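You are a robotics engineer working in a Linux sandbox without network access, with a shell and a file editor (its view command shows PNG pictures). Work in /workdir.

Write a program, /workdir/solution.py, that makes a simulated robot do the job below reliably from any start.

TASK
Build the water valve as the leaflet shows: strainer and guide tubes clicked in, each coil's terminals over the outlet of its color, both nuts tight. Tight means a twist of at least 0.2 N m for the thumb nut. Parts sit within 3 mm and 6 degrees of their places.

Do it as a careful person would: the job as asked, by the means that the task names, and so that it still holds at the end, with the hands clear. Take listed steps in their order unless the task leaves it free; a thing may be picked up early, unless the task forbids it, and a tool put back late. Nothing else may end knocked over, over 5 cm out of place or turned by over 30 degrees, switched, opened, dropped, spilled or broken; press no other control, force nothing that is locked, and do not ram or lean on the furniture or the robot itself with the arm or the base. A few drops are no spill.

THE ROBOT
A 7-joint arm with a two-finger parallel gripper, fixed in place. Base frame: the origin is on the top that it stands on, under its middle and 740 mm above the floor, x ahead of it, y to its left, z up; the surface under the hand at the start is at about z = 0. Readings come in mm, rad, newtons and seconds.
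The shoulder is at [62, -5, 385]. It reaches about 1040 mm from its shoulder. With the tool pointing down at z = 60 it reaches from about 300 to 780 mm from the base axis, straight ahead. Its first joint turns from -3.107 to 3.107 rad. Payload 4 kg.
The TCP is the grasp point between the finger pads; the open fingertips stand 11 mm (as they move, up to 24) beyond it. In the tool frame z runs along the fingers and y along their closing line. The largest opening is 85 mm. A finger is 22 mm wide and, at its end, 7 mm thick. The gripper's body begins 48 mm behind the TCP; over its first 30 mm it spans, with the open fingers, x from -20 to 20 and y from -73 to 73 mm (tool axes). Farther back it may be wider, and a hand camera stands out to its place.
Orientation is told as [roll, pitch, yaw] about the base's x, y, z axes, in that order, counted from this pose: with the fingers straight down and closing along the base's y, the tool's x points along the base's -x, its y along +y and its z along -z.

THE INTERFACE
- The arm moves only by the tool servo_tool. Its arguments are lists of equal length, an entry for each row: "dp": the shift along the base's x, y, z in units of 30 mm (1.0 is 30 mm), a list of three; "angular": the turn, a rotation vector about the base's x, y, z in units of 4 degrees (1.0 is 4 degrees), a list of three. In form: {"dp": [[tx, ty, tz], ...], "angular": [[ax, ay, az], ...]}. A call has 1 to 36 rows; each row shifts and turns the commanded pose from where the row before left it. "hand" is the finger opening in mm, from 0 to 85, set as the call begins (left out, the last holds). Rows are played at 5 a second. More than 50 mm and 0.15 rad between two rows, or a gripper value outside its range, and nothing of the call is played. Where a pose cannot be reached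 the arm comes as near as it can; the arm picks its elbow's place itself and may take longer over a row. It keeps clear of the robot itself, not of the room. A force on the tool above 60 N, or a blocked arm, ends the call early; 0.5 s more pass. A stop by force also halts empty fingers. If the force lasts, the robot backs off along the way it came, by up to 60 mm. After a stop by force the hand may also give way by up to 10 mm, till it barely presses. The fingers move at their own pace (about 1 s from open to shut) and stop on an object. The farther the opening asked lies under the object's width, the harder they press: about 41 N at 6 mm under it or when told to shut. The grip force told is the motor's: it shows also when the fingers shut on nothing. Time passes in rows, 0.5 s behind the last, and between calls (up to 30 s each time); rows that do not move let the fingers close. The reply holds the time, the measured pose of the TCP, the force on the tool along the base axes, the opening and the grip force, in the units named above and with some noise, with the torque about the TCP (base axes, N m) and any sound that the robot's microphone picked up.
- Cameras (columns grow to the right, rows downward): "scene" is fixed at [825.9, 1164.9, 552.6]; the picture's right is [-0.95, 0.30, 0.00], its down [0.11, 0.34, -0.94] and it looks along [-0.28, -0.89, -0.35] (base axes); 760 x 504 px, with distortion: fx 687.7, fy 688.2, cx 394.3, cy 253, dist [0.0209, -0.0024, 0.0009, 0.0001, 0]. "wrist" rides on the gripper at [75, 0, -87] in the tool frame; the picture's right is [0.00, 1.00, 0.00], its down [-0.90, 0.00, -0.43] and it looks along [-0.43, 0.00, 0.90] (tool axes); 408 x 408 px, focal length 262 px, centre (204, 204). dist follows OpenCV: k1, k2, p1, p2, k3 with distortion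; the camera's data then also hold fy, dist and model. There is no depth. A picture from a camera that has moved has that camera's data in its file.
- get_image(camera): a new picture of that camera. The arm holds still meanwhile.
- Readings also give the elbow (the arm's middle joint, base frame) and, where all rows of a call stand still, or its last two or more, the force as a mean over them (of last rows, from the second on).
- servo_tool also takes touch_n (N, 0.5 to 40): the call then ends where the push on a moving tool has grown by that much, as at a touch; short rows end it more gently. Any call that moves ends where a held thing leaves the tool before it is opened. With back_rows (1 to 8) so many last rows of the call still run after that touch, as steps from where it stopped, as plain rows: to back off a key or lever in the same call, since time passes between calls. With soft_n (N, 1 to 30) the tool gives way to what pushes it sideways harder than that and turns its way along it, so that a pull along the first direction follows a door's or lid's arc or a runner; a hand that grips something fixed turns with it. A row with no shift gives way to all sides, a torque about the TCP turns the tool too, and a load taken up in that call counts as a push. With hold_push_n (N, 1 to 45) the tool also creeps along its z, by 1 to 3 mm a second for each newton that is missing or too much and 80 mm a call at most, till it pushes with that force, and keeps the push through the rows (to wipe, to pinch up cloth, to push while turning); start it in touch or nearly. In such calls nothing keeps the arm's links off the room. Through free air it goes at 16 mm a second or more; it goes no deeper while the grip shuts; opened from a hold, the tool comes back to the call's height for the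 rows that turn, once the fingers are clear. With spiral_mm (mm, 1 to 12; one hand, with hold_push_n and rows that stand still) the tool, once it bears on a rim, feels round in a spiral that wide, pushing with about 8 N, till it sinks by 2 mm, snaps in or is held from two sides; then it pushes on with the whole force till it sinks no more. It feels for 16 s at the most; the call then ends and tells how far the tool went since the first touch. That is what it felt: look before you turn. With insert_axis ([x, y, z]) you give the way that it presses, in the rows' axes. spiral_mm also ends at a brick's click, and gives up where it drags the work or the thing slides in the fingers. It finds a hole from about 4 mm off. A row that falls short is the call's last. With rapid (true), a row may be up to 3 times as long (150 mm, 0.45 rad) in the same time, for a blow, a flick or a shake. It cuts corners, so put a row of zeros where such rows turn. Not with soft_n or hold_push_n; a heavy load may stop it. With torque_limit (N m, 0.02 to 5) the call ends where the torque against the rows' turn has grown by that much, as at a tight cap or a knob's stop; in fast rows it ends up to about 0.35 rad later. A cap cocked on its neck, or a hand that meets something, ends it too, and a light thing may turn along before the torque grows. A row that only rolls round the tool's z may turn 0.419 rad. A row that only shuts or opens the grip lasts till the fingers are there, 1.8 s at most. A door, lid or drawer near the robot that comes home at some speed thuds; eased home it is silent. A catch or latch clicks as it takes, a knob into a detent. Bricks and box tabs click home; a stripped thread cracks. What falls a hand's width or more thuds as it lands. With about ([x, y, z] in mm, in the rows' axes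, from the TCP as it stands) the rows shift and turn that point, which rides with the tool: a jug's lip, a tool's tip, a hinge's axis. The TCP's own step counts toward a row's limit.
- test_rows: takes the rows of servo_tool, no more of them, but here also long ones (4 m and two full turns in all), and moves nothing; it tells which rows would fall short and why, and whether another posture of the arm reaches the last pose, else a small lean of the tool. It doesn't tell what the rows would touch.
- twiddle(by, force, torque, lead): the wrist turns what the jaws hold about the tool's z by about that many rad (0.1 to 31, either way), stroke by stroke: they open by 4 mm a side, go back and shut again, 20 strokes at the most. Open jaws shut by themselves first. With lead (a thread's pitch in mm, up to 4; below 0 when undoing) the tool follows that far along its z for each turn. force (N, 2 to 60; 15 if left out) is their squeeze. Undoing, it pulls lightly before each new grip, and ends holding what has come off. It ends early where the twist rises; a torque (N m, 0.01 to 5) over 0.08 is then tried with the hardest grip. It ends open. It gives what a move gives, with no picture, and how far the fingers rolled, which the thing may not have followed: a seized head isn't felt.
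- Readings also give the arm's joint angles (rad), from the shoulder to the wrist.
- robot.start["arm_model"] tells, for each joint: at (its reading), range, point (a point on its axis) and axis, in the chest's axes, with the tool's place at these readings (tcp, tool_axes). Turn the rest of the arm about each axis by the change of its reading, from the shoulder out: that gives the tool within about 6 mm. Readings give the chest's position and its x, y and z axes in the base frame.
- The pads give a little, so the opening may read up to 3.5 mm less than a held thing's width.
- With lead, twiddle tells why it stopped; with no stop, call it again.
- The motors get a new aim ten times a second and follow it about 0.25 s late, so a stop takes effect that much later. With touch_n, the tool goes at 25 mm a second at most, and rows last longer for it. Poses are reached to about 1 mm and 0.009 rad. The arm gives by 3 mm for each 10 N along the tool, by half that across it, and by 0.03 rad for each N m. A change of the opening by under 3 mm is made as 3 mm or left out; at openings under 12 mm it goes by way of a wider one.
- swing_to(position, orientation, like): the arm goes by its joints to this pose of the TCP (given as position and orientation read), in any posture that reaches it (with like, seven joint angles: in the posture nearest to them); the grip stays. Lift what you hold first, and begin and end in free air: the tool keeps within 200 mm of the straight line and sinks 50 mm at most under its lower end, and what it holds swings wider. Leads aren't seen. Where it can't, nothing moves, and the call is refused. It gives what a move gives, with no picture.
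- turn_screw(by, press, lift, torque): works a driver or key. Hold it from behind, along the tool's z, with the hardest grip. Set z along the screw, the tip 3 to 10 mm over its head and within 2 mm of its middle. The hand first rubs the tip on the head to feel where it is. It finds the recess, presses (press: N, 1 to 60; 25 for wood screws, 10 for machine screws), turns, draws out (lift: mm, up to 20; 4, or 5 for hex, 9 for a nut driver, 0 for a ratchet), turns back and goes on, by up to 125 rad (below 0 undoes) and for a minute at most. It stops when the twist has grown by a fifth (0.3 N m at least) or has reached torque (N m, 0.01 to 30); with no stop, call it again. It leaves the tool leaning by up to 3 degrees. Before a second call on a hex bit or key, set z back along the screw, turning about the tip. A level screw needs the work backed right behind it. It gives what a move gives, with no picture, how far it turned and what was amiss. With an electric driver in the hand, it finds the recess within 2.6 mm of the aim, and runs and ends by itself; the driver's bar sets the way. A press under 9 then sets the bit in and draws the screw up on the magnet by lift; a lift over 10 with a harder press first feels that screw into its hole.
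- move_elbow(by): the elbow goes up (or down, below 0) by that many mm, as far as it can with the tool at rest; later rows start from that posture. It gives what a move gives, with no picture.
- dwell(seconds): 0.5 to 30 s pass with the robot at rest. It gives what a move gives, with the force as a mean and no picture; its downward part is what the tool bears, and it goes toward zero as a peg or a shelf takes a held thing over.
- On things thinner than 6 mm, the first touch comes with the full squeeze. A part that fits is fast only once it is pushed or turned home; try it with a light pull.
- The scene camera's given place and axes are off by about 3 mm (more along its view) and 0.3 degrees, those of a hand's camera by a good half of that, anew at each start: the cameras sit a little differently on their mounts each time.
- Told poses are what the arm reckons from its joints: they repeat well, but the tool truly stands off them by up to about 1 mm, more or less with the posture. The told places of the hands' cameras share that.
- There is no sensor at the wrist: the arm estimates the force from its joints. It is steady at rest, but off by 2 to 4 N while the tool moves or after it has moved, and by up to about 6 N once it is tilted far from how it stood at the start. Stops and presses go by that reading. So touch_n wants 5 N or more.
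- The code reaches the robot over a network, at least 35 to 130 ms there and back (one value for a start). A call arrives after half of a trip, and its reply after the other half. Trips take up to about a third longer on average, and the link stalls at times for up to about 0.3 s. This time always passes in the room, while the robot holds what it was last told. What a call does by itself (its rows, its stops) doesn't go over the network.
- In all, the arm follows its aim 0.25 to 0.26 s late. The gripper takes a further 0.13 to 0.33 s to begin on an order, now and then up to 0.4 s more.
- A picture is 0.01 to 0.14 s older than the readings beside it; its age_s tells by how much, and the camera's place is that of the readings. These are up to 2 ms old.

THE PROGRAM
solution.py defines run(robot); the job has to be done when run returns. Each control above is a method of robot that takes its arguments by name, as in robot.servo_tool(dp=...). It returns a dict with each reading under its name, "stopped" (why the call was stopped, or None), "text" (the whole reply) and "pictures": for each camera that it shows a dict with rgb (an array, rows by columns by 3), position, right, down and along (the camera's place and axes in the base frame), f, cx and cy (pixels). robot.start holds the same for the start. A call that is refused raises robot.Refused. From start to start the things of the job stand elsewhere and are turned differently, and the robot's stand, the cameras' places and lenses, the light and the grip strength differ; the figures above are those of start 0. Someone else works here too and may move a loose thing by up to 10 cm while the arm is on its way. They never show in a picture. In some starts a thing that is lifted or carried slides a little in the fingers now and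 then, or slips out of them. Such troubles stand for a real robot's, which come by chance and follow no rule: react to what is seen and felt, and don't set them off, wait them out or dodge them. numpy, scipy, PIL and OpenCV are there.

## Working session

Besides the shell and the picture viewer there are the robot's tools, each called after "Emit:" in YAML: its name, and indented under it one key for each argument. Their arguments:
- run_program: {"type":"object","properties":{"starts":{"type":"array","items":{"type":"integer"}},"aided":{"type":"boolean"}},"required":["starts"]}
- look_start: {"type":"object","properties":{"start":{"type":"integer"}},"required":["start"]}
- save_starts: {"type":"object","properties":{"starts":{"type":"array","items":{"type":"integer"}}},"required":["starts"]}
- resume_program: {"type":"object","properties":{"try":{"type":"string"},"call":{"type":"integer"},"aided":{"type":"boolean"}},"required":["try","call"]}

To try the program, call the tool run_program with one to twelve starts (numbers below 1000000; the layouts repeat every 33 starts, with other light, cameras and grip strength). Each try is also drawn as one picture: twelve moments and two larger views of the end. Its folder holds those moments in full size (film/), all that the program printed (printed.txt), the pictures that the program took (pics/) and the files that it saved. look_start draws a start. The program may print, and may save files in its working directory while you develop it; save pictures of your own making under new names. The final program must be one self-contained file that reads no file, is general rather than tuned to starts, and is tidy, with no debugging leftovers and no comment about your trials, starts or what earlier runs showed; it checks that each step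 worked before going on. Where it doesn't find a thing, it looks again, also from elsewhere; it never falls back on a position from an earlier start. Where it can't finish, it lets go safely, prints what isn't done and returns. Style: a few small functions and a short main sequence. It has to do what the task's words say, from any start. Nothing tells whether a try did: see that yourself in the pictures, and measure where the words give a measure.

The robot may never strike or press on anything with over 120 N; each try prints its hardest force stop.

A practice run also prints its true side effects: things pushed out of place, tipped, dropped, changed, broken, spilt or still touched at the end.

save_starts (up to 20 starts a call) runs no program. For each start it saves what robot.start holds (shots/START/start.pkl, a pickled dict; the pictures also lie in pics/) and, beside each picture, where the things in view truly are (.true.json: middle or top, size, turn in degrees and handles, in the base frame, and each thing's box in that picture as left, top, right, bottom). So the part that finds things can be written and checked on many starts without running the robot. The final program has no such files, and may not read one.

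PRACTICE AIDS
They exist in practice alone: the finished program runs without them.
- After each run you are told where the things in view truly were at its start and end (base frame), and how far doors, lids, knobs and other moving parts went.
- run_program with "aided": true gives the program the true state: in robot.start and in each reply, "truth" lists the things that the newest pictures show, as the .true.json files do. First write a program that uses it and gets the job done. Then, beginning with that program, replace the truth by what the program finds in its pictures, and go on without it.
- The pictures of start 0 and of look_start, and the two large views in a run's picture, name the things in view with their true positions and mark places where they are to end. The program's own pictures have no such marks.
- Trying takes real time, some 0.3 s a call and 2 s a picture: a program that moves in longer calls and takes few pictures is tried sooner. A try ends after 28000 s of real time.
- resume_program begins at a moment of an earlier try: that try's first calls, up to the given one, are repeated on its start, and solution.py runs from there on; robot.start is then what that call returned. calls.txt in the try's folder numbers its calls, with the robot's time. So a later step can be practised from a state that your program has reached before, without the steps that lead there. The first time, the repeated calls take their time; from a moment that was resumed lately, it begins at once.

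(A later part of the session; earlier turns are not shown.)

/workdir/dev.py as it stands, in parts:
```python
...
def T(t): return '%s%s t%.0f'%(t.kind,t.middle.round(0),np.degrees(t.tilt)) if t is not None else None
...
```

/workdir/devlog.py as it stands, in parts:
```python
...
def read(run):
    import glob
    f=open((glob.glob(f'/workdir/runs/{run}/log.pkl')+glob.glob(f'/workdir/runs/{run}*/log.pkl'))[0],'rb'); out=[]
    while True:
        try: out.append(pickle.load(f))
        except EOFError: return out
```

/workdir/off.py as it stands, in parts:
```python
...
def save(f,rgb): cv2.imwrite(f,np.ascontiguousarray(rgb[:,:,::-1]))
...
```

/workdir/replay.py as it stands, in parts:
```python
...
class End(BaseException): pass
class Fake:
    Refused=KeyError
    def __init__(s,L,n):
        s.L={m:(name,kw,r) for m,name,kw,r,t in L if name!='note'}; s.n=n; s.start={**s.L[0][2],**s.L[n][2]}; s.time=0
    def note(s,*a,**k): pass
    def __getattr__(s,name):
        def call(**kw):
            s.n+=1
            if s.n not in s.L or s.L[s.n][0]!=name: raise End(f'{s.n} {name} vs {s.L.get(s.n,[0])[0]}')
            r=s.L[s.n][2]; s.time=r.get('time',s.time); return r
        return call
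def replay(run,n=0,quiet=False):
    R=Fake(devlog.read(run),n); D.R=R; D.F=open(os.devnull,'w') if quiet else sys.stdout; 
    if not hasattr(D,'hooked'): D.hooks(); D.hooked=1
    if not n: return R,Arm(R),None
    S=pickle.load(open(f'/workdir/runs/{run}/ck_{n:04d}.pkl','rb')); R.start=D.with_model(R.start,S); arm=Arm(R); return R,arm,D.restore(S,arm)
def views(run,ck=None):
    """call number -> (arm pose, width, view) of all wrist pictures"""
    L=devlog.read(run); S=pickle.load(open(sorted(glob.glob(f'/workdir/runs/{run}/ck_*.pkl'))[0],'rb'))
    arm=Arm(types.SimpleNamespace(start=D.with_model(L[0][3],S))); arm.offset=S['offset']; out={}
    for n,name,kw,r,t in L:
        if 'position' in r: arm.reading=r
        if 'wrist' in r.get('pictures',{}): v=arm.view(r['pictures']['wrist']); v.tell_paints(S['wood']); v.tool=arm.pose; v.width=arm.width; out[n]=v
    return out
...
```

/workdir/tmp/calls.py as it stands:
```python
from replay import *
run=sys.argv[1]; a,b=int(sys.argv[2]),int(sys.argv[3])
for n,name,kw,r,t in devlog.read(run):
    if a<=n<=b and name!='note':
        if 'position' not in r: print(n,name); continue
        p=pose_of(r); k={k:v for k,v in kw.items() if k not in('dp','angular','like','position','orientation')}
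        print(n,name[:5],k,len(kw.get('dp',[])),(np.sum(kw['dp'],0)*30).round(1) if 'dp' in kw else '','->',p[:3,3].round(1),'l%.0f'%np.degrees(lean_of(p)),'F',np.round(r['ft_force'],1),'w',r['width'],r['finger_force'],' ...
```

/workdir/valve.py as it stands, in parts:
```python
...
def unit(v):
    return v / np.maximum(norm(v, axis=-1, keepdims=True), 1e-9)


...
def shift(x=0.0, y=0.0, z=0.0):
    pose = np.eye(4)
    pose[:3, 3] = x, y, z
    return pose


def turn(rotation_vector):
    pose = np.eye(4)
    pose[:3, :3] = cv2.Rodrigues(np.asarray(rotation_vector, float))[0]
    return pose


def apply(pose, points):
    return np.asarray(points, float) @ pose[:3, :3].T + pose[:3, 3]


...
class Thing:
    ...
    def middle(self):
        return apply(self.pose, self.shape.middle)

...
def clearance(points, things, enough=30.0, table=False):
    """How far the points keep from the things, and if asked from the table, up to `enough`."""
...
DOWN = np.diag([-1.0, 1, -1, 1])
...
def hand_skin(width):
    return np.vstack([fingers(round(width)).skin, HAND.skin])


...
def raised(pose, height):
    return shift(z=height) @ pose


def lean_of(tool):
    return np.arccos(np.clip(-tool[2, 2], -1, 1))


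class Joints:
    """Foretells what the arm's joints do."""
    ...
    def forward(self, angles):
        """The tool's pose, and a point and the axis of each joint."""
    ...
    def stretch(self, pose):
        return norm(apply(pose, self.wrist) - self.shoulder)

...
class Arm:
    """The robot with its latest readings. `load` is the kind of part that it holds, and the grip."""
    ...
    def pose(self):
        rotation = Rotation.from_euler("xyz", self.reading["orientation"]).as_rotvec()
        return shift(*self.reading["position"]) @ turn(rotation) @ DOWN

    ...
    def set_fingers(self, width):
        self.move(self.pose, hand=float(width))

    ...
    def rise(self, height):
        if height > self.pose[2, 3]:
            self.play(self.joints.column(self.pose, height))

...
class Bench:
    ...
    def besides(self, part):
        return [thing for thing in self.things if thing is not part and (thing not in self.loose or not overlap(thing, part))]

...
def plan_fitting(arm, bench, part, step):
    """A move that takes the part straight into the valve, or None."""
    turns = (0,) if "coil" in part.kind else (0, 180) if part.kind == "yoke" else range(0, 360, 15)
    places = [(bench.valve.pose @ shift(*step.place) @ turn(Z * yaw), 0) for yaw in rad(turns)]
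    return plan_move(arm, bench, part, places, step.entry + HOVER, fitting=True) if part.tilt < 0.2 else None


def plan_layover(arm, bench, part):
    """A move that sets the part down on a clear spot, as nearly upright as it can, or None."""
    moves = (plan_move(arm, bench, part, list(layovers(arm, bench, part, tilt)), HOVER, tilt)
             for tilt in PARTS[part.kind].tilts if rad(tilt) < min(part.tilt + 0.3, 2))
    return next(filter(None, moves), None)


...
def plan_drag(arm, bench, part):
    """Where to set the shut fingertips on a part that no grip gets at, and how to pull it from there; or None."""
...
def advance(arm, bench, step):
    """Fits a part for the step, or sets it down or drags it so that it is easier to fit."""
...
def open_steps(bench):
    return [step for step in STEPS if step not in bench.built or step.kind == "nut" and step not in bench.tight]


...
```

```bash
cd /workdir; for s in 78 66 74 77 79 83 86 88 70; do echo == $s; grep "PRINT\|END\|drag" runs/023_start$s/dev.txt | cut -c1-150; done; echo; echo ==== 98; awk '/STEP green/{p=1} p' runs/023_start98/dev.txt | cut -c1-190 | head -30; echo ==== 69;  awk '/STEP blue/{p=1} p' runs/023_start69/dev.txt | cut -c1-190 | head -30
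```

```text
== 78
[93 173s] drag plunger[282. 326.  20.] t0 valve frame [-76. -13.  20.] 13s (array([-35., -20.,   0.]), 10)
[158 313s] PRINT the fingers did not close on the plunger
[164 321s] PRINT the plunger is not where it was seen
[240 456s] PRINT the fingers did not close on the plunger
== 66
[145 267s] PRINT swing_to was refused: it found no way there; nothing moved
[145 267s] PRINT swing_to was refused: it found no way there; nothing moved
== 74
[253 457s] PRINT the blue coil slipped out of the fingers
[305 540s] PRINT the brown coil slipped out of the fingers
[319 572s] PRINT swing_to was refused: it found no way there; nothing moved
[320 574s] PRINT the brown coil slipped out of the fingers
== 77
== 79
[297 514s] PRINT the fingers did not close on the green coil
== 83
[63 167s] PRINT swing_to was refused: it found no way there; nothing moved
[72 185s] PRINT the strainer is not where it was seen
[156 316s] PRINT the fingers did not close on the diaphragm
== 86
[85 179s] PRINT the diaphragm slipped out of the fingers
[95 193s] PRINT the diaphragm slipped out of the fingers
[116 223s] PRINT the plunger is not where it was seen
[194 348s] PRINT the tube is not where it was seen
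[199 353s] PRINT the tube is not where it was seen
== 88
[73 156s] PRINT the fingers did not close on the diaphragm
== 70
[67 156s] PRINT the diaphragm slipped out of the fingers
[205 386s] PRINT swing_to was refused: it found no way there; nothing moved
[220 412s] PRINT the tube slipped out of the fingers
[366 677s] PRINT swing_to was refused: it found no way there; nothing moved
[367 681s] PRINT the brown coil slipped out of the fingers
[381 710s] PRINT the brown coil slipped out of the fingers
[429 837s] PRINT the brown coil slipped out of the fingers

==== 98
[394 738s] === STEP green coil (0.0, 0, 48.3)
[395 740s] PRINT there is no clear way for the hand
[400 750s] relocate blue coil[245. 345.  62.] t0 -> [ 0.6  0.6 -0.1] [ 0.  0. -1.] t0 score 0.64 | true [-3.  0.  0.] t0
[401 752s] PRINT there is no clear way for the hand
[405 755s] relocate blue coil[245. 345.  62.] t0 -> [ 0.7  0.4 -0.1] [ 0.  0. -1.] t0 score 0.66 | true [-3.  0.  0.] t0
[406 756s] PRINT there is no clear way for the hand
[410 759s] relocate blue coil[245. 345.  62.] t0 -> [ 0.8  0.3 -0.1] [ 0.  0. -1.] t0 score 0.63 | true [-3.  1.  0.] t0
[411 761s] PRINT there is no clear way for the hand
[415 764s] relocate blue coil[245. 345.  62.] t0 -> [ 0.4  0.5 -0.1] [ 0.  0. -1.] t0 score 0.62 | true [-3.  0.  0.] t0
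[416 765s] PRINT there is no clear way for the hand
[420 768s] relocate blue coil[245. 345.  62.] t0 -> [ 0.6  0.3 -0.1] [ 0.  0. -1.] t0 score 0.65 | true [-3.  0.  0.] t0
[421 770s] PRINT there is no clear way for the hand
[425 772s] relocate blue coil[245. 345.  62.] t0 -> [ 0.7  0.  -0.2] [ 0.  0. -1.] t0 score 0.60 | true [-3.  1.  0.] t0
[426 774s] PRINT there is no clear way for the hand
[430 777s] relocate blue coil[245. 345.  62.] t0 -> [ 0.6  0.1 -0.1] [ 0.  0. -1.] t0 score 0.65 | true [-3.  1.  0.] t0
[431 778s] PRINT there is no clear way for the hand
[435 781s] relocate blue coil[245. 345.  62.] t0 -> [ 0.6  0.6 -0.1] [ 0.  0. -1.] t0 score 0.68 | true [-3.  0.  0.] t0
[436 783s] PRINT there is no clear way for the hand
[440 785s] relocate blue coil[245. 345.  62.] t0 -> [ 0.7  0.3 -0.2] [ 0.  0. -1.] t0 score 0.63 | true [-3.  0.  0.] t0
[441 787s] PRINT there is no clear way for the hand
[445 790s] relocate blue coil[245. 345.  62.] t0 -> [ 0.5  0.3 -0.2] [ 0.  0. -1.] t0 score 0.64 | true [-3.  0.  0.] t0
[446 791s] PRINT there is no clear way for the hand
[450 794s] relocate blue coil[245. 345.  62.] t0 -> [ 0.7  0.4 -0.1] [ 0.  0. -1.] t0 score 0.67 | true [-3.  0.  0.] t0
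[451 796s] PRINT there is no clear way for the hand
[455 798s] relocate blue coil[245. 345.  62.] t0 -> [ 0.4  0.2 -0.2] [ 0.  0. -1.] t0 score 0.64 | true [-3.  1.  0.] t0
[456 800s] PRINT there is no clear way for the hand
[457 801s] END Hopeless('the green coil could not be fitted')
[459 803s] DONE
==== 69
[223 385s] === STEP blue coil (-46.0, 0, 48.3)
[228 396s] relocate blue coil[230. -26.  14.] t0 -> [ 0.1 -0.2  0. ] [ 0.  0. 24.] t0 score 0.76 | true [-3.  0.  0.] t0
[228 396s] plan blue coil[230. -26.  14.] t0 e0.60 fit 1s lean 25/25 w30/48 tcp[ 6.  0. 41.]
[232 401s] relocate blue coil[230. -26.  14.] t0 -> [-0. -0. -0.] [ 0.  0. -1.] t0 score 0.72 | true [-3.  0.  0.] t0
[235 406s] took blue coil w 30.0 f 29.1 off [-0.2  0.7  0.6]
[235 406s] carry glide 15 rows top 137
[236 409s]     servo_tool {} -> stopped in row 11: the held thing left the tool
[236 409s] PRINT the blue coil slipped out of the fingers
[270 479s] surveyed 153s missing {'blue coil': 1} []
[274 487s] surveyed 19s missing {} ['blue coil[140.  25.  15.] t90 e0.12']
[274 487s] PRINT there is no clear way for the hand
[276 491s] PRINT there is no clear way for the hand
[278 493s] PRINT there is no clear way for the hand
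[280 496s] PRINT there is no clear way for the hand
[282 498s] PRINT there is no clear way for the hand
[284 500s] PRINT there is no clear way for the hand
[286 502s] PRINT there is no clear way for the hand
[288 504s] PRINT there is no clear way for the hand
[290 506s] PRINT there is no clear way for the hand
[292 508s] PRINT there is no clear way for the hand
[294 511s] PRINT there is no clear way for the hand
[296 513s] PRINT there is no clear way for the hand
[297 514s] END Hopeless('the blue coil could not be fitted')
[299 516s] DONE
```

```bash
cd /workdir; echo ==== 72; awk '/STEP plunger/{p=1} p' runs/023_start72/dev.txt | grep -v "servo_tool\|carry" | cut -c1-170 | head -75
```

```text
==== 72
[101 212s] === STEP plunger (-46.0, 0, 37)
[102 213s] plan plunger[ 347. -338.   20.] t0 e0.60 fit 11s lean 10/10 w10/18 tcp[-1. -2. 46.]
[106 227s] relocate plunger[ 347. -338.   20.] t0 -> [-0.2 -0.4  0. ] [0. 0. 0.] t0 score 0.53 | true [ 0. -0. -0.] t0
[109 233s] took plunger w 10.1 f 33.9 off [ 0.5  1.2 -0.7]
[111 235s] sight plunger moved [-0.3 -0.1 -0. ] [-0.  0.  0.] w 10.1 score 0.40 | true [1. 0. 1.] t1
[113 237s] lowered [-0.7 -0.5 -1.7] [ 0.2 -0.3  0.4] F [-0.9, -0.3, 0.2] w 10.1 34.3
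[116 239s] relocate plunger[ 345. -295.   54.] t0 -> [0.3 0.7 0. ] [0. 0. 0.] t0 score 0.42 | true [ 0. -0. -0.] t0
[116 239s] === STEP plunger (0.0, 0, 37)
[117 241s] plan plunger[ 769. -267.   17.] t0 e0.60 fit 0s lean 10/10 w10/28 tcp[-2. -1. 46.]
[121 248s] relocate plunger[ 769. -267.   17.] t0 -> [-0.8 -2.9  0. ] [0. 0. 0.] t0 score 0.43 | true [ 1.  0. -0.] t0
[124 253s] took plunger w 10.1 f 33.5 off [-0.1 -0.5  0.2]
[126 259s] sight plunger moved [0. 0. 0.] [-0.  0. -0.] w 10.1 score 0.35 | true [-0. -0. -0.] t1
[128 261s] lowered [-0.1 -0.3 -0.6] [-0.1 -0.1 -0.1] F [2.3, -0.9, 3.2] w 10.1 34.2
[131 264s] relocate plunger[ 299. -295.   54.] t0 -> [-0.6  0.1  0. ] [0. 0. 0.] t0 score 0.42 | true [ 0. -0. -0.] t0
[131 264s] === STEP plunger (46.0, 0, 37)
[132 265s] plan plunger[ 319. -350.   20.] t0 e0.09 fit 11s None
[132 265s] plan plunger[ 319. -350.   20.] t0 e0.09 tilt0 48s lean 10/10 w10/28 tcp[ 2. -1. 53.]
[135 298s] relocate plunger[ 319. -350.   20.] t0 -> [-0.2  0.6  0. ] [0. 0. 0.] t0 score 0.50 | true [ 1. -1. -0.] t0
[135 298s] plan plunger[ 319. -349.   20.] t0 e0.52 fit 11s None
[135 298s] plan plunger[ 319. -349.   20.] t0 e0.52 tilt0 53s None
[135 298s] drag plunger[ 319. -349.   20.] t0 valve frame [-19.  54.  20.] 30s (array([-40.,   0.,   0.]), 20)
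[138 332s] relocate plunger[ 319. -349.   20.] t0 -> [-2.1 -1.1 -0. ] [0. 0. 0.] t0 score 0.33 | true [ 3.  0. -0.] t0
[146 341s] surveyed 4s missing {'plunger': np.int64(-1)} ['plunger[ 353. -348.   20.] t0 e0.21', 'plunger[ 497. -352.   22.] t0 e0.08']
[146 341s] plan plunger[ 353. -348.   20.] t0 e0.21 fit 1s lean 0/0 w10/28 tcp[ 0.  0. 44.]
[150 350s] relocate plunger[ 353. -348.   20.] t0 -> [ -9.5  -1.3 -12.2] [68. 71. 71.] t90 score 0.48 | true [-2. -0.  0.] t90
[151 352s] plan plunger[ 343. -349.    8.] t90 e0.60 tilt0 1s None
[151 352s] plan plunger[ 343. -349.    8.] t90 e0.60 tilt90 4s None
[151 352s] drag plunger[ 343. -349.    8.] t90 valve frame [-44.  54.   8.] 21s (array([-20.,   0.,   0.]), 0)
[154 375s] relocate plunger[ 343. -349.    8.] t90 -> [-2.1 -0.   0. ] [0. 0. 0.] t90 score 0.59 | true [-0. -0.  0.] t90
[161 383s] plan plunger[ 497. -352.   22.] t0 e0.08 fit 0s lean 0/0 w10/28 tcp[ 0.  0. 44.]
[164 386s] relocate plunger[ 497. -352.   22.] t0 -> [-1.  -2.4 -0. ] [ 1. -1.  0.] t2 score 0.27 | true [-147.    7.  -13.] t90
[170 395s] PRINT the fingers did not close on the plunger
[180 408s] surveyed 24s missing {} ['plunger[ 349. -348.    8.] t90 e0.15', 'plunger[ 464. -500.    5.] t90 e0.02']
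[180 408s] plan plunger[ 349. -348.    8.] t90 e0.15 tilt0 0s None
[180 408s] plan plunger[ 349. -348.    8.] t90 e0.15 tilt90 2s lean 0/0 w10/28 tcp[ 0. 22. 38.]
[184 419s] relocate plunger[ 349. -348.    8.] t90 -> [-0.2 -0.7  0. ] [ -0.  -0. 176.] t90 score 0.49 | true [0. 1. 0.] t90
[185 420s] plan plunger[ 349. -348.    8.] t90 e0.54 tilt0 0s None
[185 420s] plan plunger[ 349. -348.    8.] t90 e0.54 tilt90 1s None
[185 420s] drag plunger[ 349. -348.    8.] t90 valve frame [-49.  54.   8.] 10s (array([-20.,   0.,   0.]), 0)
[188 439s] relocate plunger[ 349. -348.    8.] t90 -> [ 0.3  1.2 -0.3] [-0.  1.  6.] t91 score 0.61 | true [-0.  0.  1.] t90
[196 447s] surveyed 4s missing {} ['plunger[ 355. -346.    8.] t90 e0.08', 'plunger[ 464. -500.    5.] t90 e0.02']
[196 447s] plan plunger[ 355. -346.    8.] t90 e0.08 tilt0 0s None
[196 447s] plan plunger[ 355. -346.    8.] t90 e0.08 tilt90 1s None
[196 447s] drag plunger[ 355. -346.    8.] t90 valve frame [-56.  52.   8.] 4s (array([-20.,   0.,   0.]), 0)
[199 457s] relocate plunger[ 355. -346.    8.] t90 -> [-0.4 -0.1  0.1] [-0.  2.  3.] t88 score 0.52 | true [-0. -0.  0.] t90
[207 466s] surveyed 4s missing {} ['plunger[ 366. -350.    8.] t90 e0.22', 'plunger[ 464. -500.    5.] t90 e0.02']
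[207 466s] plan plunger[ 366. -350.    8.] t90 e0.22 tilt0 0s None
[207 466s] plan plunger[ 366. -350.    8.] t90 e0.22 tilt90 1s None
[207 466s] drag plunger[ 366. -350.    8.] t90 valve frame [-66.  55.   8.] 6s (array([-20.,   0.,   0.]), 0)
[210 477s] relocate plunger[ 366. -350.    8.] t90 -> [-1.1  3.4  0.1] [-0.  2. 11.] t88 score 0.52 | true [ 0. -1.  0.] t90
[218 485s] surveyed 4s missing {} ['plunger[ 375. -346.    8.] t90 e0.20', 'plunger[ 464. -500.    5.] t90 e0.02']
[218 485s] plan plunger[ 375. -346.    8.] t90 e0.20 tilt0 0s None
[218 485s] plan plunger[ 375. -346.    8.] t90 e0.20 tilt90 1s None
[218 485s] drag plunger[ 375. -346.    8.] t90 valve frame [-75.  51.   8.] 6s (array([-20.,   0.,   0.]), 0)
[221 497s] relocate plunger[ 375. -346.    8.] t90 -> [-0.5  0.1  0. ] [  0.  -0. 180.] t90 score 0.61 | true [-0. -0.  0.] t90
[222 499s] plan plunger[ 374. -346.    8.] t90 e0.60 tilt0 0s None
[222 499s] plan plunger[ 374. -346.    8.] t90 e0.60 tilt90 1s None
[222 499s] drag plunger[ 374. -346.    8.] t90 valve frame [-75.  51.   8.] 6s (array([-20.,   0.,   0.]), 0)
[225 508s] relocate plunger[ 374. -346.    8.] t90 -> [-0.4  0.2 -0.2] [-0.  2. -1.] t92 score 0.59 | true [-0. -1.  0.] t90
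[233 516s] surveyed 4s missing {} ['plunger[ 382. -347.    8.] t90 e0.16', 'plunger[ 464. -500.    5.] t90 e0.02']
[233 516s] plan plunger[ 382. -347.    8.] t90 e0.16 tilt0 0s None
[233 516s] plan plunger[ 382. -347.    8.] t90 e0.16 tilt90 1s lean 0/0 w10/28 tcp[ 0. 22. 31.]
[236 526s] relocate plunger[ 382. -347.    8.] t90 -> [-1.   1.2 -0.5] [ 0.  1. 14.] t91 score 0.50 | true [1. 0. 1.] t90
[237 527s] plan plunger[ 381. -346.    7.] t91 e0.55 tilt0 1s None
[237 527s] plan plunger[ 381. -346.    7.] t91 e0.55 tilt90 4s None
[237 527s] drag plunger[ 381. -346.    7.] t91 valve frame [-81.  52.   7.] 10s (array([-20.,   0.,   0.]), 0)
[241 547s] relocate plunger[ 381. -346.    7.] t91 -> [ 0.9 -2.6  0.5] [0. 1. 3.] t91 score 0.52 | true [0. 3. 0.] t90
[249 555s] surveyed 3s missing {} ['plunger[ 386. -346.    8.] t90 e0.09', 'plunger[ 464. -500.    5.] t90 e0.02']
[249 555s] plan plunger[ 386. -346.    8.] t90 e0.09 tilt0 0s lean 25/65 w10/28 tcp[ 0. 23. 32.]
[252 562s] relocate plunger[ 386. -346.    8.] t90 -> [-1.2  0.9  0. ] [-0. -0.  1.] t90 score 0.29 | true [ 1. -1.  0.] t90
[253 565s] plan plunger[ 385. -345.    8.] t90 e0.12 tilt0 0s None
[253 565s] plan plunger[ 385. -345.    8.] t90 e0.12 tilt90 1s lean 10/10 w10/28 tcp[ 0. 22. 36.]
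[256 570s] relocate plunger[ 385. -345.    8.] t90 -> [ 9.4  0.7 12.2] [-68. -72. -72.] t0 score 0.45 | true [ -8.  -1. -12.] t90
[257 571s] plan plunger[ 394. -345.   20.] t0 e0.52 fit 0s lean 0/0 w10/28 tcp[ 0.  0. 44.]
[260 574s] relocate plunger[ 394. -345.   20.] t0 -> [ -8.4  -1.4 -12.2] [69. 70. 70.] t90 score 0.39 | true [ 0. -0.  0.] t90
```

```bash
cd /workdir; export PYTHONPATH=$PYTHONPATH:tmp; sed -n 144,150p runs/023_start66/calls.txt | cut -c1-300; cat devlog.py | head -40; python tmp/calls.py 023_start72 189 195 q | cut -c1-200;  python tmp/calls.py 023_start72 200 206 q | cut -c1-200; awk '/STEP plunger/{p=1} p' runs/023_start72/dev.txt | grep -v "servo_tool\|carry" | cut -c1-170 | tail -n +76; python - <<'E'
from replay import *
R,arm,b=replay('023_start98',395,True)
print([D.T(p)+' e%.2f'%p.evidence for p in b.loose])
E
```

```text
144 264.4 s servo_tool
145 266.9 s servo_tool
146 271.5 s servo_tool
147 275.3 s swing_to
148 278.8 s swing_to
149 280.6 s servo_tool
150 280.6 s get_image
"""dev wrapper: logs all calls and replies to log.pkl in the run folder"""
import pickle, time
class Logged:
    def __init__(s,robot,limit=1500):
        s._r=robot; s.start=robot.start; s.Refused=robot.Refused; s._f=open('log.pkl','wb'); s.n=0; s._limit=limit; s._t0=time.time()
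        s._put('start',{},robot.start)
    def _put(s,name,kw,r):
        r=dict(r); r['pictures']={c:{k:v for k,v in p.items()} for c,p in r.get('pictures',{}).items()}
        pickle.dump((s.n,name,kw,r,time.time()-s._t0),s._f); s._f.flush()
    def note(s,tag,**data):
        pickle.dump((s.n,'note',dict(tag=tag,**data),{},time.time()-s._t0),s._f); s._f.flush()
    def __getattr__(s,name):
        def call(**kw):
            if s.n>=s._limit: raise SystemExit('dev call limit')
            r=getattr(s._r,name)(**kw); s.n+=1; s._put(name,kw,r); return r
        return call
def read(run):
    import glob
    f=open((glob.glob(f'/workdir/runs/{run}/log.pkl')+glob.glob(f'/workdir/runs/{run}*/log.pkl'))[0],'rb'); out=[]
    while True:
        try: out.append(pickle.load(f))
        except EOFError: return out
189 servo {'hand': 0.0} 1 [0. 0. 0.] -> [ 345.2 -348.4   85.7] l0 F [-0.7 -0.6  1.9] w 0.0 39.4 q [-0.9   0.81 -0.    1.85 -0.    0.48 -0.68] 
190 servo {} 2 [  1.    1.4 -42.2] -> [ 346.8 -347.1   42.7] l0 F [-0.7  1.8  1.7] w 0.0 39.4 q [-0.88  0.91  0.01  1.84 -0.01  0.39 -0.68] 
191 servo {'touch_n': 5} 1 [ -0.6   0.1 -12.2] -> [ 346.2 -347.6   36.7] l0 F [-0.6 -0.4  1.8] w 0.0 39.2 q [-0.88  0.92  0.    1.84 -0.01  0.37 -0.68] stopped in row 1: the force on the tool changed 
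192 servo {} 1 [ 0.   0.  -1.3] -> [ 346.2 -347.4   36.7] l0 F [-1.   0.1  4. ] w 0.0 39.7 q [-0.88  0.92  0.    1.84 -0.01  0.37 -0.68] 
193 servo {'touch_n': 20} 1 [20.  0.  0.] -> [ 366.4 -346.9   36.6] l0 F [-2.7  0.7  4.4] w 0.0 38.6 q [-0.84  0.93  0.01  1.8  -0.02  0.41 -0.7 ] 
194 servo {} 1 [0. 0. 8.] -> [ 366.5 -346.9   43.4] l0 F [-0.6  0.6  1. ] w 0.0 39.4 q [-0.84  0.92  0.01  1.8  -0.02  0.42 -0.7 ] 
195 servo {} 2 [-0.1 -0.1 50. ] -> [ 366.2 -346.9   93.6] l0 F [ 2.5 -1.4  0.3] w 0.0 39.3 q [-0.84  0.81  0.02  1.81 -0.03  0.52 -0.7 ] 
200 servo {'hand': 0.0} 1 [0. 0. 0.] -> [ 358.9 -346.3   85.8] l0 F [1.3 0.5 1.5] w 0.0 39.6 q [-0.84  0.82  0.02  1.82 -0.02  0.5  -0.69] 
201 servo {} 2 [ -0.8  -0.  -41.9] -> [ 358.2 -346.7   43.3] l0 F [ 1.4 -0.2  2.2] w 0.0 39.3 q [-0.85  0.92  0.02  1.82 -0.03  0.41 -0.68] 
202 servo {'touch_n': 5} 1 [ -0.1   0.4 -12.4] -> [ 358.1 -346.7   36.8] l0 F [ 1.8 -0.7  2.2] w 0.0 39.1 q [-0.86  0.93  0.01  1.82 -0.04  0.39 -0.67] stopped in row 1: the force on the tool changed 
203 servo {} 1 [ 0.   0.  -1.1] -> [ 358.1 -346.7   36.7] l0 F [ 1.5 -0.4  4.4] w 0.0 39.3 q [-0.86  0.93  0.01  1.82 -0.04  0.39 -0.67] 
204 servo {'touch_n': 20} 1 [20.  0.  0.] -> [ 377.5 -346.3   36.5] l0 F [-2.3 -0.1  5. ] w 0.0 39.6 q [-0.82  0.94  0.02  1.78 -0.05  0.43 -0.7 ] 
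205 servo {} 1 [0. 0. 8.] -> [ 378.1 -346.6   43.3] l0 F [ 0.   0.5 -0.5] w 0.0 39.1 q [-0.82  0.93  0.02  1.78 -0.05  0.44 -0.7 ] 
206 servo {} 2 [-0.1 -0.1 50. ] -> [ 377.6 -345.8   93.9] l0 F [ 0.6 -1.5 -0.2] w 0.0 39.2 q [-0.82  0.82  0.03  1.78 -0.05  0.54 -0.69] 
[261 576s] plan plunger[ 386. -346.    8.] t90 e0.32 tilt0 0s lean 25/65 w10/28 tcp[ 0. 23. 32.]
[264 580s] relocate plunger[ 386. -346.    8.] t90 -> [-0.7  0.5 -0.1] [ 0. -0.  2.] t90 score 0.33 | true [ 1. -1.  0.] t90
[265 582s] plan plunger[ 385. -345.    8.] t90 e0.20 tilt0 1s None
[265 582s] plan plunger[ 385. -345.    8.] t90 e0.20 tilt90 2s lean 10/10 w10/28 tcp[ 0. 22. 36.]
[268 588s] relocate plunger[ 385. -345.    8.] t90 -> [ 9.1  0.4 12.3] [-67. -72. -72.] t0 score 0.53 | true [ -8.  -1. -12.] t90
[269 590s] plan plunger[ 394. -345.   20.] t0 e0.60 fit 0s lean 0/0 w10/28 tcp[ 0.  0. 44.]
[272 593s] relocate plunger[ 394. -345.   20.] t0 -> [ -8.6  -1.5 -12.2] [70. 68. 68.] t90 score 0.34 | true [0. 1. 0.] t90
[273 595s] plan plunger[ 386. -347.    8.] t90 e0.23 tilt0 0s lean 25/65 w10/28 tcp[ 0. 23. 32.]
[276 598s] relocate plunger[ 386. -347.    8.] t90 -> [-0.3  1.3  0.1] [ 0. -0.  6.] t90 score 0.29 | true [ 1. -1.  0.] t90
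[277 601s] plan plunger[ 385. -345.    8.] t90 e0.13 tilt0 0s None
[277 601s] plan plunger[ 385. -345.    8.] t90 e0.13 tilt90 1s lean 10/10 w10/28 tcp[ 0. 22. 36.]
[280 605s] relocate plunger[ 385. -345.    8.] t90 -> [ 8.9  0.4 12.2] [-67. -71. -72.] t0 score 0.53 | true [ -8.  -1. -12.] t90
[281 607s] plan plunger[ 394. -345.   20.] t0 e0.60 fit 0s lean 0/0 w10/28 tcp[ 0.  0. 44.]
[284 610s] relocate plunger[ 394. -345.   20.] t0 -> [ -8.4  -1.  -12.2] [69. 70. 70.] t90 score 0.41 | true [ 0. -0.  0.] t90
[285 612s] plan plunger[ 386. -346.    8.] t90 e0.36 tilt0 0s lean 25/65 w10/28 tcp[ 0. 23. 32.]
[288 616s] relocate plunger[ 386. -346.    8.] t90 -> None | true [ 0. -0.  0.] t90
[288 616s] PRINT the plunger is not where it was seen
[297 632s] surveyed 31s missing {} ['plunger[ 386. -346.    8.] t90 e0.13']
[297 632s] plan plunger[ 386. -346.    8.] t90 e0.13 tilt0 0s None
[297 632s] plan plunger[ 386. -346.    8.] t90 e0.13 tilt90 1s lean 20/20 w10/28 tcp[ 0. 23.  2.]
[301 638s] relocate plunger[ 386. -346.    8.] t90 -> [ 0.2  0.8 -0. ] [-0.  0.  1.] t90 score 0.60 | true [ 0. -0.  0.] t90
[304 644s] took plunger w 9.5 f 34.3 off [-0.4 -0.2 -0.3]
[306 647s] sight plunger moved [-1.6 -0.1  0. ] [-0.   0.3  0. ] w 9.5 score 0.16 | true [ 1.  0. -1.] t90
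[310 652s] END Hopeless('the plunger could not be fitted')
[312 656s] DONE
['yoke[ 384. -100.    7.] t0 e0.60', 'holder[285. 569.   8.] t0 e0.60', 'green coil[146. -13.  14.] t0 e0.41', 'brown coil[510.  42.  14.] t0 e0.41', 'nut[379. 287.   9.] t0 e0.60', 'nut[354. 121.   9.] t0 e0.60']
```

```bash
cd /workdir; export PYTHONPATH=$PYTHONPATH:tmp; cat > tmp/p3.py <<'E'
from replay import *
import time
cks=[int(f[-8:-4]) for f in sorted(glob.glob('runs/023_start72/ck_*'))]
for n in (cks[0],102,132):
  for dx in (0,.6,-.6):
    R,arm,b=replay('023_start72',n,True)
    part=min((p for p in b.loose if p.kind=='plunger'),key=lambda p:norm(p.middle-(320,-350,20)))
    part.pose=b.valve.pose@shift(-20+dx,55,3); t=time.time()
    m=plan_fitting(arm,b,part,STEPS[6]); t1=time.time()-t; m2=plan_layover(arm,b,part)
    f=lambda m: m and 'lean %.0f open %.0f tcp %s room %.1f'%(np.degrees(lean_of(part.pose@m.grip.take)),m.grip.opening,m.grip.tool[:3,3].round(0),clearance(apply(part.pose@m.grip.take,hand_skin(m.grip.opening)),b.besides(part)))
    print(n,len(b.built),dx,'fit',f(m),'%.0fs'%t1,'| lay',f(m2),'%.0fs'%(time.time()-t-t1),flush=True)
E
python tmp/p3.py; cat > tmp/p4.py <<'E'
from replay import *
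import time
for run,n,p in (('023_start98',395,None),('023_start69',int(sorted(glob.glob('runs/023_start69/ck_*'))[-1][-8:-4]),(137,26))):
  for yaw in range(0,360,45):
    R,arm,b=replay(run,n,True); step=open_steps(b)[0]
    part=next(q for q in b.loose if q.kind==step.kind); part.pose=shift(*(p or part.middle[:2]))@turn(Z*rad(yaw)); t=time.time()
    m=plan_fitting(arm,b,part,step); m2=plan_layover(arm,b,part); d=plan_drag(arm,b,part)
    f=lambda m: m and 'lean %.0f open %.0f tcp %s room %.1f'%(np.degrees(lean_of(part.pose@m.grip.take)),m.grip.opening,m.grip.tool[:3,3].round(0),clearance(apply(part.pose@m.grip.take,hand_skin(m.grip.opening)),b.besides(part)))
    print(run,yaw,'fit',f(m),'| lay',f(m2),'| drag',d and (d.pull.round(),np.degrees(lean_of(d.tool)).round()),'%.0fs'%(time.time()-t),flush=True)
E
python tmp/p4.py
```

```text
35 0 0 fit lean 10 open 28 tcp [-3.  0. 46.] room 4.5 11s | lay lean 10 open 28 tcp [-3.  0. 46.] room 4.5 35s
35 0 0.6 fit None 10s | lay lean 10 open 28 tcp [-2.  1. 53.] room 1.8 41s
35 0 -0.6 fit lean 5 open 28 tcp [-5.  0. 46.] room 4.6 10s | lay lean 5 open 28 tcp [-5.  0. 46.] room 4.6 30s
102 4 0 fit lean 10 open 28 tcp [-3.  0. 46.] room 4.5 10s | lay lean 10 open 28 tcp [-3.  0. 46.] room 4.5 33s
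102 4 0.6 fit None 9s | lay lean 10 open 28 tcp [-2.  1. 53.] room 1.8 41s
102 4 -0.6 fit lean 5 open 28 tcp [-5.  0. 46.] room 4.6 10s | lay lean 5 open 28 tcp [-5.  0. 46.] room 4.6 31s
132 6 0 fit lean 5 open 28 tcp [-4.  1. 46.] room 5.3 10s | lay lean 5 open 28 tcp [-4.  1. 46.] room 5.3 34s
132 6 0.6 fit None 10s | lay lean 10 open 28 tcp [-2.  1. 53.] room 5.3 40s
132 6 -0.6 fit lean 5 open 28 tcp [-4.  1. 46.] room 5.6 10s | lay lean 5 open 28 tcp [-4.  1. 46.] room 5.6 28s
023_start98 0 fit None | lay lean 30 open 48 tcp [ 8. -0. 41.] room 9.4 | drag (array([60.,  0.,  0.]), np.float64(40.0)) 2s
023_start98 45 fit None | lay lean 30 open 48 tcp [ 5. -5. 41.] room 9.4 | drag (array([60.,  0.,  0.]), np.float64(40.0)) 2s
023_start98 90 fit None | lay lean 30 open 48 tcp [-0. -8. 41.] room 9.4 | drag (array([60.,  0.,  0.]), np.float64(40.0)) 2s
023_start98 135 fit None | lay lean 30 open 48 tcp [-5. -5. 41.] room 9.4 | drag (array([60.,  0.,  0.]), np.float64(40.0)) 2s
023_start98 180 fit lean 30 open 48 tcp [-8.  0. 41.] room 9.4 | lay lean 30 open 48 tcp [-8.  0. 41.] room 9.4 | drag (array([60.,  0.,  0.]), np.float64(40.0)) 3s
023_start98 225 fit None | lay lean 30 open 48 tcp [-5.  5. 41.] room 9.4 | drag (array([60.,  0.,  0.]), np.float64(40.0)) 2s
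023_start98 270 fit None | lay lean 30 open 48 tcp [ 0.  8. 41.] room 9.4 | drag (array([60.,  0.,  0.]), np.float64(40.0)) 2s
023_start98 315 fit None | lay lean 30 open 48 tcp [ 5.  5. 41.] room 9.4 | drag (array([60.,  0.,  0.]), np.float64(40.0)) 2s
023_start69 0 fit None | lay lean 55 open 48 tcp [14. -0. 38.] room 3.6 | drag None 8s
023_start69 45 fit None | lay lean 55 open 48 tcp [ 10. -10.  38.] room 3.6 | drag None 7s
023_start69 90 fit None | lay lean 30 open 48 tcp [ -0. -11.  28.] room 4.1 | drag None 6s
023_start69 135 fit None | lay lean 55 open 48 tcp [-10. -10.  38.] room 3.6 | drag None 7s
023_start69 180 fit None | lay lean 55 open 48 tcp [-14.   0.  38.] room 3.6 | drag None 7s
023_start69 225 fit None | lay lean 40 open 48 tcp [-9.  9. 28.] room 3.4 | drag None 7s
023_start69 270 fit None | lay lean 30 open 48 tcp [ 0. 11. 28.] room 4.1 | drag None 6s
023_start69 315 fit None | lay lean 40 open 48 tcp [ 9.  9. 28.] room 3.4 | drag None 7s
```

```bash
cd /workdir; export PYTHONPATH=$PYTHONPATH:tmp; cat > tmp/p5.py <<'E'
from replay import *
np.set_printoptions(precision=2)
for run,at in (('023_start66',145),('023_start74',319),('023_start83',63),('023_start70',205),('023_start70',366)):
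    n=max(k for k in (int(f[-8:-4]) for f in glob.glob(f'runs/{run}/ck_*')) if k<=at)
    R,arm,b=replay(run,n,True); c0=Arm.call
    def call(a,control,**k):
        if control=='swing_to' and R.n==at:
            q0=a.angles; q1=np.array(k['like']); print(run,at,'from',a.pose[:3,3].round(),q0,'\n   to',np.round(k['position']),q1)
            rows=[]
            for q in np.linspace(q0,q1,21):
                p,P,_=a.joints.forward(q); H=apply(p,hand_skin(a.width))
                rows.append((clearance(H,b.room[3:4],300),clearance(H,b.room[4:],300),np.min(norm(H[:,:2]-a.joints.shoulder[:2],axis=1)),norm(P[3,:2]-(-53,167)),p[2,3],a.joints.stretch(p),norm(np.cross(p[:3,3]-a.pose[:3,3],unit(k['position']-a.pose[:3,3]))),q[3]))
            rows=np.array(rows); print('   min stand,mast,column,elbow-mast,z,stretch',rows.min(0)[:6].round(),'bulge',rows[:,6].max().round(),'limits',a.joints.limits[:,1]); raise End()
        return c0(a,control,**k)
    Arm.call=call; M.DEV=lambda *a:None
    try:
        for _ in range(2):
            try: advance(arm,b,open_steps(b)[0])
            except Trouble as t: print(t); break
    except End as e: print(e)
    Arm.call=c0
E
timeout 500 python tmp/p5.py
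```

```text
023_start66 145 from [351. 129. 110.] [ 0.82  1.04 -0.47  2.42  1.62  1.21 -0.3 ] 
   to [377. 151. 110.] [-0.09  1.16 -0.23  1.48 -0.3   1.35  2.72]
   min stand,mast,column,elbow-mast,z,stretch [ 82. 109. 169. 375. 104. 274.] bulge 76.0 limits [3.05 2.2  3.05 2.53 3.05 2.04 3.05]

023_start74 319 from [ 216. -196.  110.] [-1.52  0.89 -0.24  2.05 -0.28  0.81 -0.35] 
   to [ 297. -201.  110.] [-2.02  1.2  -0.75  2.23 -0.22  0.32  2.26]
   min stand,mast,column,elbow-mast,z,stretch [ 65. 300. 205. 509.  91. 331.] bulge 24.0 limits [3.05 2.2  3.05 2.53 3.05 2.04 3.05]
Traceback (most recent call last):
  File "/workdir/tmp/p5.py", line 18, in <module>
    try: advance(arm,b,open_steps(b)[0])
         ~~~~~~~^^^^^^^^^^^^^^^^^^^^^^^^
  File "/workdir/valve.py", line 1712, in advance
    set_down(arm, bench, move.places)
    ~~~~~~~~^^^^^^^^^^^^^^^^^^^^^^^^^
  File "/workdir/valve.py", line 1529, in set_down
    sight(arm, bench)
    ~~~~~^^^^^^^^^^^^
  File "/workdir/devhooks.py", line 24, in sight
    say('sight',kind,'moved',(apply(inv(tool),SHAPES[kind].middle)-apply(inv(g.tool),SHAPES[kind].middle)).round(1),np.degrees(rotation_between(inv(g.tool),inv(tool))).round(1),'w',arm.width,'score %.2f'%match(part,view,bench.things)[0],true(part))
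                                                                                                                                                                                                                                             ~~~~^^^^^^
  File "/workdir/devhooks.py", line 5, in true
    c=[t for t in getattr(D.R,'truth',()) if part.kind.split()[-1] in t['name'] and (part.kind[-4:]!='coil' or part.kind==t['name']) and 'centre' in t]
                  ~~~~~~~^^^^^^^^^^^^^^^^
TypeError: 'function' object is not iterable
```

```bash
cd /workdir; export PYTHONPATH=$PYTHONPATH:tmp; sed -i 's/^    Refused=KeyError/    Refused=KeyError; truth=()/' replay.py; sed -i "s/rows.append((clearance(H,b.room\[3:4\],300)/rows.append((clearance(apply(p,carried(a.load[1],a.load[0])) if a.load else H,b.assembly+b.loose+b.room[:3],100),H[:,2].min(),clearance(H,b.room[3:4],300)/; s/rows.min(0)\[:6\]/rows.min(0)[:8]/; s/rows\[:,6\]/rows[:,8]/; s/min stand/min things,table,stand/; s/,'limits',a.joints.limits\[:,1\]/,a.load and a.load[0]/" tmp/p5.py; timeout 550 python tmp/p5.py; cat > tmp/p6.py <<'E'
from replay import *
np.set_printoptions(precision=2)
rows=[]
for run in sorted(glob.glob('runs/02[23]_start*')):
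    prev=None; J=None
    for n,name,kw,r,t in devlog.read(run[5:]):
        if name=='start': J=Joints(r)
        if name=='swing_to':
            q0=np.array(prev['joint angles']); q1=np.array(r['joint angles']); zs=[];hz=[]
            for q in np.linspace(q0,q1,9):
                p=J.forward(q)[0]; zs.append(p[2,3]); hz.append(apply(p,hand_skin(prev['width'])[::7])[:,2].min())
            rows.append((min(zs),min(hz),abs(q1-q0).max(),norm(np.array(r['position'])-prev['position']),abs(q1-kw['like']).max(),prev['finger_force']>1.5,min(zs[0],zs[-1])-min(zs),abs(q1-q0)[6]))
        if 'joint angles' in r: prev=r
rows=np.array(rows); print(len(rows)); np.save('tmp/sw.npy',rows)
print(rows[np.argsort(rows[:,1])][:12]); print(rows[rows[:,5]>0][:40]); print(np.sort(rows[:,4])[-10:])
E
python tmp/p6.py
```

```text
023_start66 145 from [351. 129. 110.] [ 0.82  1.04 -0.47  2.42  1.62  1.21 -0.3 ] 
   to [377. 151. 110.] [-0.09  1.16 -0.23  1.48 -0.3   1.35  2.72]
   min things,table,stand,mast,column,elbow-mast,z,stretch [ 37.  74.  82. 109. 169. 375. 104. 274.] bulge 76.0 tube

023_start74 319 from [ 216. -196.  110.] [-1.52  0.89 -0.24  2.05 -0.28  0.81 -0.35] 
   to [ 297. -201.  110.] [-2.02  1.2  -0.75  2.23 -0.22  0.32  2.26]
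   min things,table,stand,mast,column,elbow-mast,z,stretch [ 80.  58.  65. 300. 205. 509.  91. 331.] bulge 24.0 brown coil

023_start70 205 from [255. 173. 111.] [ 0.5   1.01 -0.08  1.73 -0.09  1.21 -0.14] 
   to [370. 103. 110.] [ 1.3   1.06  0.34  2.09  0.78  0.75 -2.87]
   min things,table,stand,mast,column,elbow-mast,z,stretch [ 43.  56. 103. 222. 209. 285.  85. 384.] bulge 58.0 tube

023_start70 366 from [198. -61. 201.] [ 0.17  0.4   0.4   2.4   0.03  0.78 -2.72] 
   to [ 278. -139.  200.] [-1.38  0.41 -0.39  2.4  -0.56  0.53  2.32]
   min things,table,stand,mast,column,elbow-mast,z,stretch [ 67. 154.  87. 228. 103. 314. 182. 280.] bulge 32.0 brown coil

1076
[[ 52.01  22.74   1.   242.71   0.01   0.     0.     0.63]
 [ 52.01  22.74   1.   148.11   0.14   0.     0.     0.48]
 [ 54.99  25.84   0.81  75.77   0.04   0.     0.     0.33]
 [ 54.99  25.84   0.79  86.83   0.02   0.     0.     0.33]
 [ 54.7   28.14   1.25 255.51   0.02   0.     0.     0.28]
 [ 54.7   28.14   1.27 195.16   0.     0.     0.     0.26]
 [ 58.72  31.27   1.74  59.1    0.02   0.     0.37   1.74]
 [ 59.09  32.18   1.31  88.34   0.21   0.     0.     1.31]
 [ 60.24  32.8    0.53  62.26   0.03   0.     0.     0.45]
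 [ 60.24  32.8    0.52  65.27   0.03   0.     0.     0.47]
 [ 55.69  32.86   0.45  16.98   0.02   0.     0.     0.15]
 [ 62.37  34.68   0.74  63.01   0.04   0.     0.     0.23]]
[[132.29 106.91   2.45 533.48   0.08   1.    16.37   2.45]
 [200.02 174.99   3.04 412.94   0.05   1.     0.     3.04]
 [149.86 126.3    5.16 204.05   0.07   1.     0.06   5.16]
 [149.53 125.99   3.03 225.55   0.04   1.     0.     3.03]
 [109.93  83.65   0.45 136.95   0.05   1.     0.     0.22]
 [ 89.63  65.71   1.28  26.83   0.01   1.     0.     1.28]
 [ 82.66  55.7    1.19 204.61   0.02   1.     0.     0.01]
 [ 82.66  55.7    1.17 199.97   0.04   1.     0.     0.03]
 [199.58 176.09   3.53 242.53   0.06   1.     0.     3.53]
 [200.02 176.5    3.97 330.44   0.04   1.     0.     3.97]
 [327.16 300.44   0.13  19.     0.99   1.     0.     0.07]
 [229.09 201.68   0.73 201.77   0.02   1.     0.     0.64]
 [229.09 201.68   0.75 215.31   0.01   1.     0.     0.67]
 [149.77 126.26   3.87 142.94   0.06   1.     0.11   3.87]
 [123.16  94.88   0.98 183.8    0.01   1.     1.17   0.98]
 [124.33  95.53   0.9  288.74   0.08   1.     0.     0.9 ]
 [ 92.6   65.85   0.99 217.08   0.01   1.    10.32   0.32]
 [102.92  75.64   0.98 227.48   0.03   1.     0.     0.29]
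 [196.17 169.98   5.14 126.45   0.04   1.     3.17   5.14]
 [149.53 125.98   1.74 244.32   0.01   1.     0.23   1.74]
 [139.3  114.07   1.37  13.36   0.02   1.    10.67   1.37]
 [ 93.51  69.58   0.38 136.52   0.02   1.     0.     0.06]
 [ 93.37  69.48   0.02   8.51   0.02   1.     0.     0.01]
 [ 93.9   69.99   0.03   9.65   0.02   1.     0.     0.  ]
 [ 93.6   69.68   0.02   9.28   0.03   1.     0.     0.  ]
 [ 89.99  66.07   1.29   7.7    0.02   1.     0.     1.29]
 [ 81.54  55.56   0.79  31.4    0.01   1.     4.47   0.79]
 [ 86.51  60.49   0.79 181.64   0.01   1.     0.     0.32]
 [ 86.51  60.49   0.78 176.25   0.02   1.     0.     0.33]
 [149.63 125.93   0.28 136.04   0.04   1.     0.     0.1 ]
 [199.36 175.78   3.3  119.41   0.01   1.     0.     3.3 ]
 [141.36 116.43   1.86 339.06   0.05   1.     8.66   0.17]
 [ 92.52  65.29   1.16 120.41   0.04   1.     1.09   0.2 ]
 [ 93.61  66.4    1.15 147.97   0.01   1.     0.     0.28]
 [160.28 132.44   1.04 164.44   0.01   1.     0.     1.04]
 [159.44 131.69   1.   187.81   0.02   1.     0.84   1.  ]
 [125.42  99.84   1.24 161.42   0.01   1.     0.     0.24]
 [125.42  99.84   1.22 167.32   0.04   1.     0.     0.22]
 [ 78.63  52.48   1.01 185.39   0.01   1.     4.72   0.2 ]
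 [ 83.35  56.67   1.   190.56   0.02   1.     0.     0.15]]
[0.12 0.12 0.13 0.13 0.14 0.17 0.18 0.21 0.34 0.99]
```

```bash
cd /workdir; cp solution.py old/solution_dev.py; cat > solution.py <<'E'
import sys; sys.path.insert(0,'/workdir')
from valve import *
np.set_printoptions(precision=2,suppress=True)
CASES=[([0.82,1.04,-0.47,2.42,1.62,1.21,-0.3],[-0.09,1.16,-0.23,1.48,-0.3,1.35,2.72]),
([-1.52,0.89,-0.24,2.05,-0.28,0.81,-0.35],[-2.02,1.2,-0.75,2.23,-0.22,0.32,2.26]),
([0.5,1.01,-0.08,1.73,-0.09,1.21,-0.14],[1.3,1.06,0.34,2.09,0.78,0.75,-2.87]),
([0.17,0.4,0.4,2.4,0.03,0.78,-2.72],[-1.38,0.41,-0.39,2.4,-0.56,0.53,2.32])]
def run(robot):
    arm=Arm(robot); arm.set_fingers(25)
    def go(q,up=0):
        pose=raised(arm.joints.forward(np.array(q))[0],up)
        try:
            arm.call('swing_to',position=pose[:3,3].tolist(),orientation=Rotation.from_matrix((pose@DOWN)[:3,:3]).as_euler('xyz').tolist(),like=list(map(float,q))); return 'ok%.2f'%abs(arm.angles-q).max()
        except Trouble as t: return 'NO'
    for a,b in CASES:
        a,b=np.array(a),np.array(b); arm.rise(220)
        high=a.copy(); high[1]-=.3; high[3]-=.0
        out=[go(high),go(a),'|',go(b)]
        if out[-1]=='NO': out+=['quarters']+[go(a+(b-a)*t) for t in (.25,.5,.75,1)]+['halves back']+[go(a+(b-a)*t) for t in (.5,0)]
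        print(out)
E
```

```text
(no output)
```

Emit:
run_program:
  starts: [72]
  aided: true

```text
start 72: the program ran to its end; ended at 82 s after 16 calls; force stops 0; side effects: none; picture: runs/024_start72/film.png
truly, at the start (base frame, mm): diaphragm middle [621.0, -446.0, 8.0], turned -85.0 degrees; valve plunger middle [347.0, -339.0, 20.0], turned 22.0 degrees; blue coil middle [-61.0, -256.0, 14.0], turned -57.0 degrees; diaphragm middle [498.0, -160.0, 8.0], turned -81.0 degrees; valve plunger middle [320.0, -350.0, 20.0], turned 104.0 degrees; green coil middle [240.0, -179.0, 14.0], turned -58.0 degrees; diaphragm middle [732.0, -358.0, 8.0], turned 80.0 degrees; valve plunger middle [769.0, -270.0, 17.0], turned -130.0 degrees; brown coil middle [-116.0, -457.0, 14.0], turned -42.0 degrees; coil yoke middle [83.0, -250.0, 7.0], turned -178.0 degrees; guide tube middle [303.0, -113.0, 12.0], turned -51.0 degrees; guide tube middle [476.0, -260.0, 12.0], turned 59.0 degrees; guide tube middle [477.0, -399.0, 12.0], turned 102.0 degrees; thumb nut middle [-75.0, -371.0, 9.0], turned -137.0 degrees; thumb nut middle [369.0, -454.0, 9.0], turned 94.0 degrees; inlet strainer middle [718.0, -219.0, 14.0], turned -179.0 degrees
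truly, at the end (base frame, mm): diaphragm middle [621.0, -446.0, 8.0], turned -85.0 degrees; valve plunger middle [347.0, -339.0, 20.0], turned 22.0 degrees; blue coil middle [-61.0, -256.0, 14.0], turned -57.0 degrees; diaphragm middle [498.0, -160.0, 8.0], turned -81.0 degrees; valve plunger middle [320.0, -350.0, 20.0], turned 104.0 degrees; green coil middle [240.0, -179.0, 14.0], turned -58.0 degrees; diaphragm middle [732.0, -358.0, 8.0], turned 80.0 degrees; valve plunger middle [769.0, -270.0, 17.0], turned -130.0 degrees; brown coil middle [-116.0, -457.0, 14.0], turned -42.0 degrees; coil yoke middle [83.0, -250.0, 7.0], turned -178.0 degrees; guide tube middle [303.0, -113.0, 12.0], turned -51.0 degrees; guide tube middle [476.0, -260.0, 12.0], turned 59.0 degrees; guide tube middle [477.0, -399.0, 12.0], turned 102.0 degrees; thumb nut middle [-75.0, -371.0, 9.0], turned -137.0 degrees; thumb nut middle [369.0, -454.0, 9.0], turned 94.0 degrees; inlet strainer middle [718.0, -219.0, 14.0], turned -179.0 degrees
['ok0.02', 'ok0.01', '|', 'ok0.05']
['ok0.05', 'ok0.04', '|', 'ok0.09']
['ok0.02', 'ok0.01', '|', 'ok0.03']
['ok0.02', 'ok0.01', '|', 'ok0.02']
```

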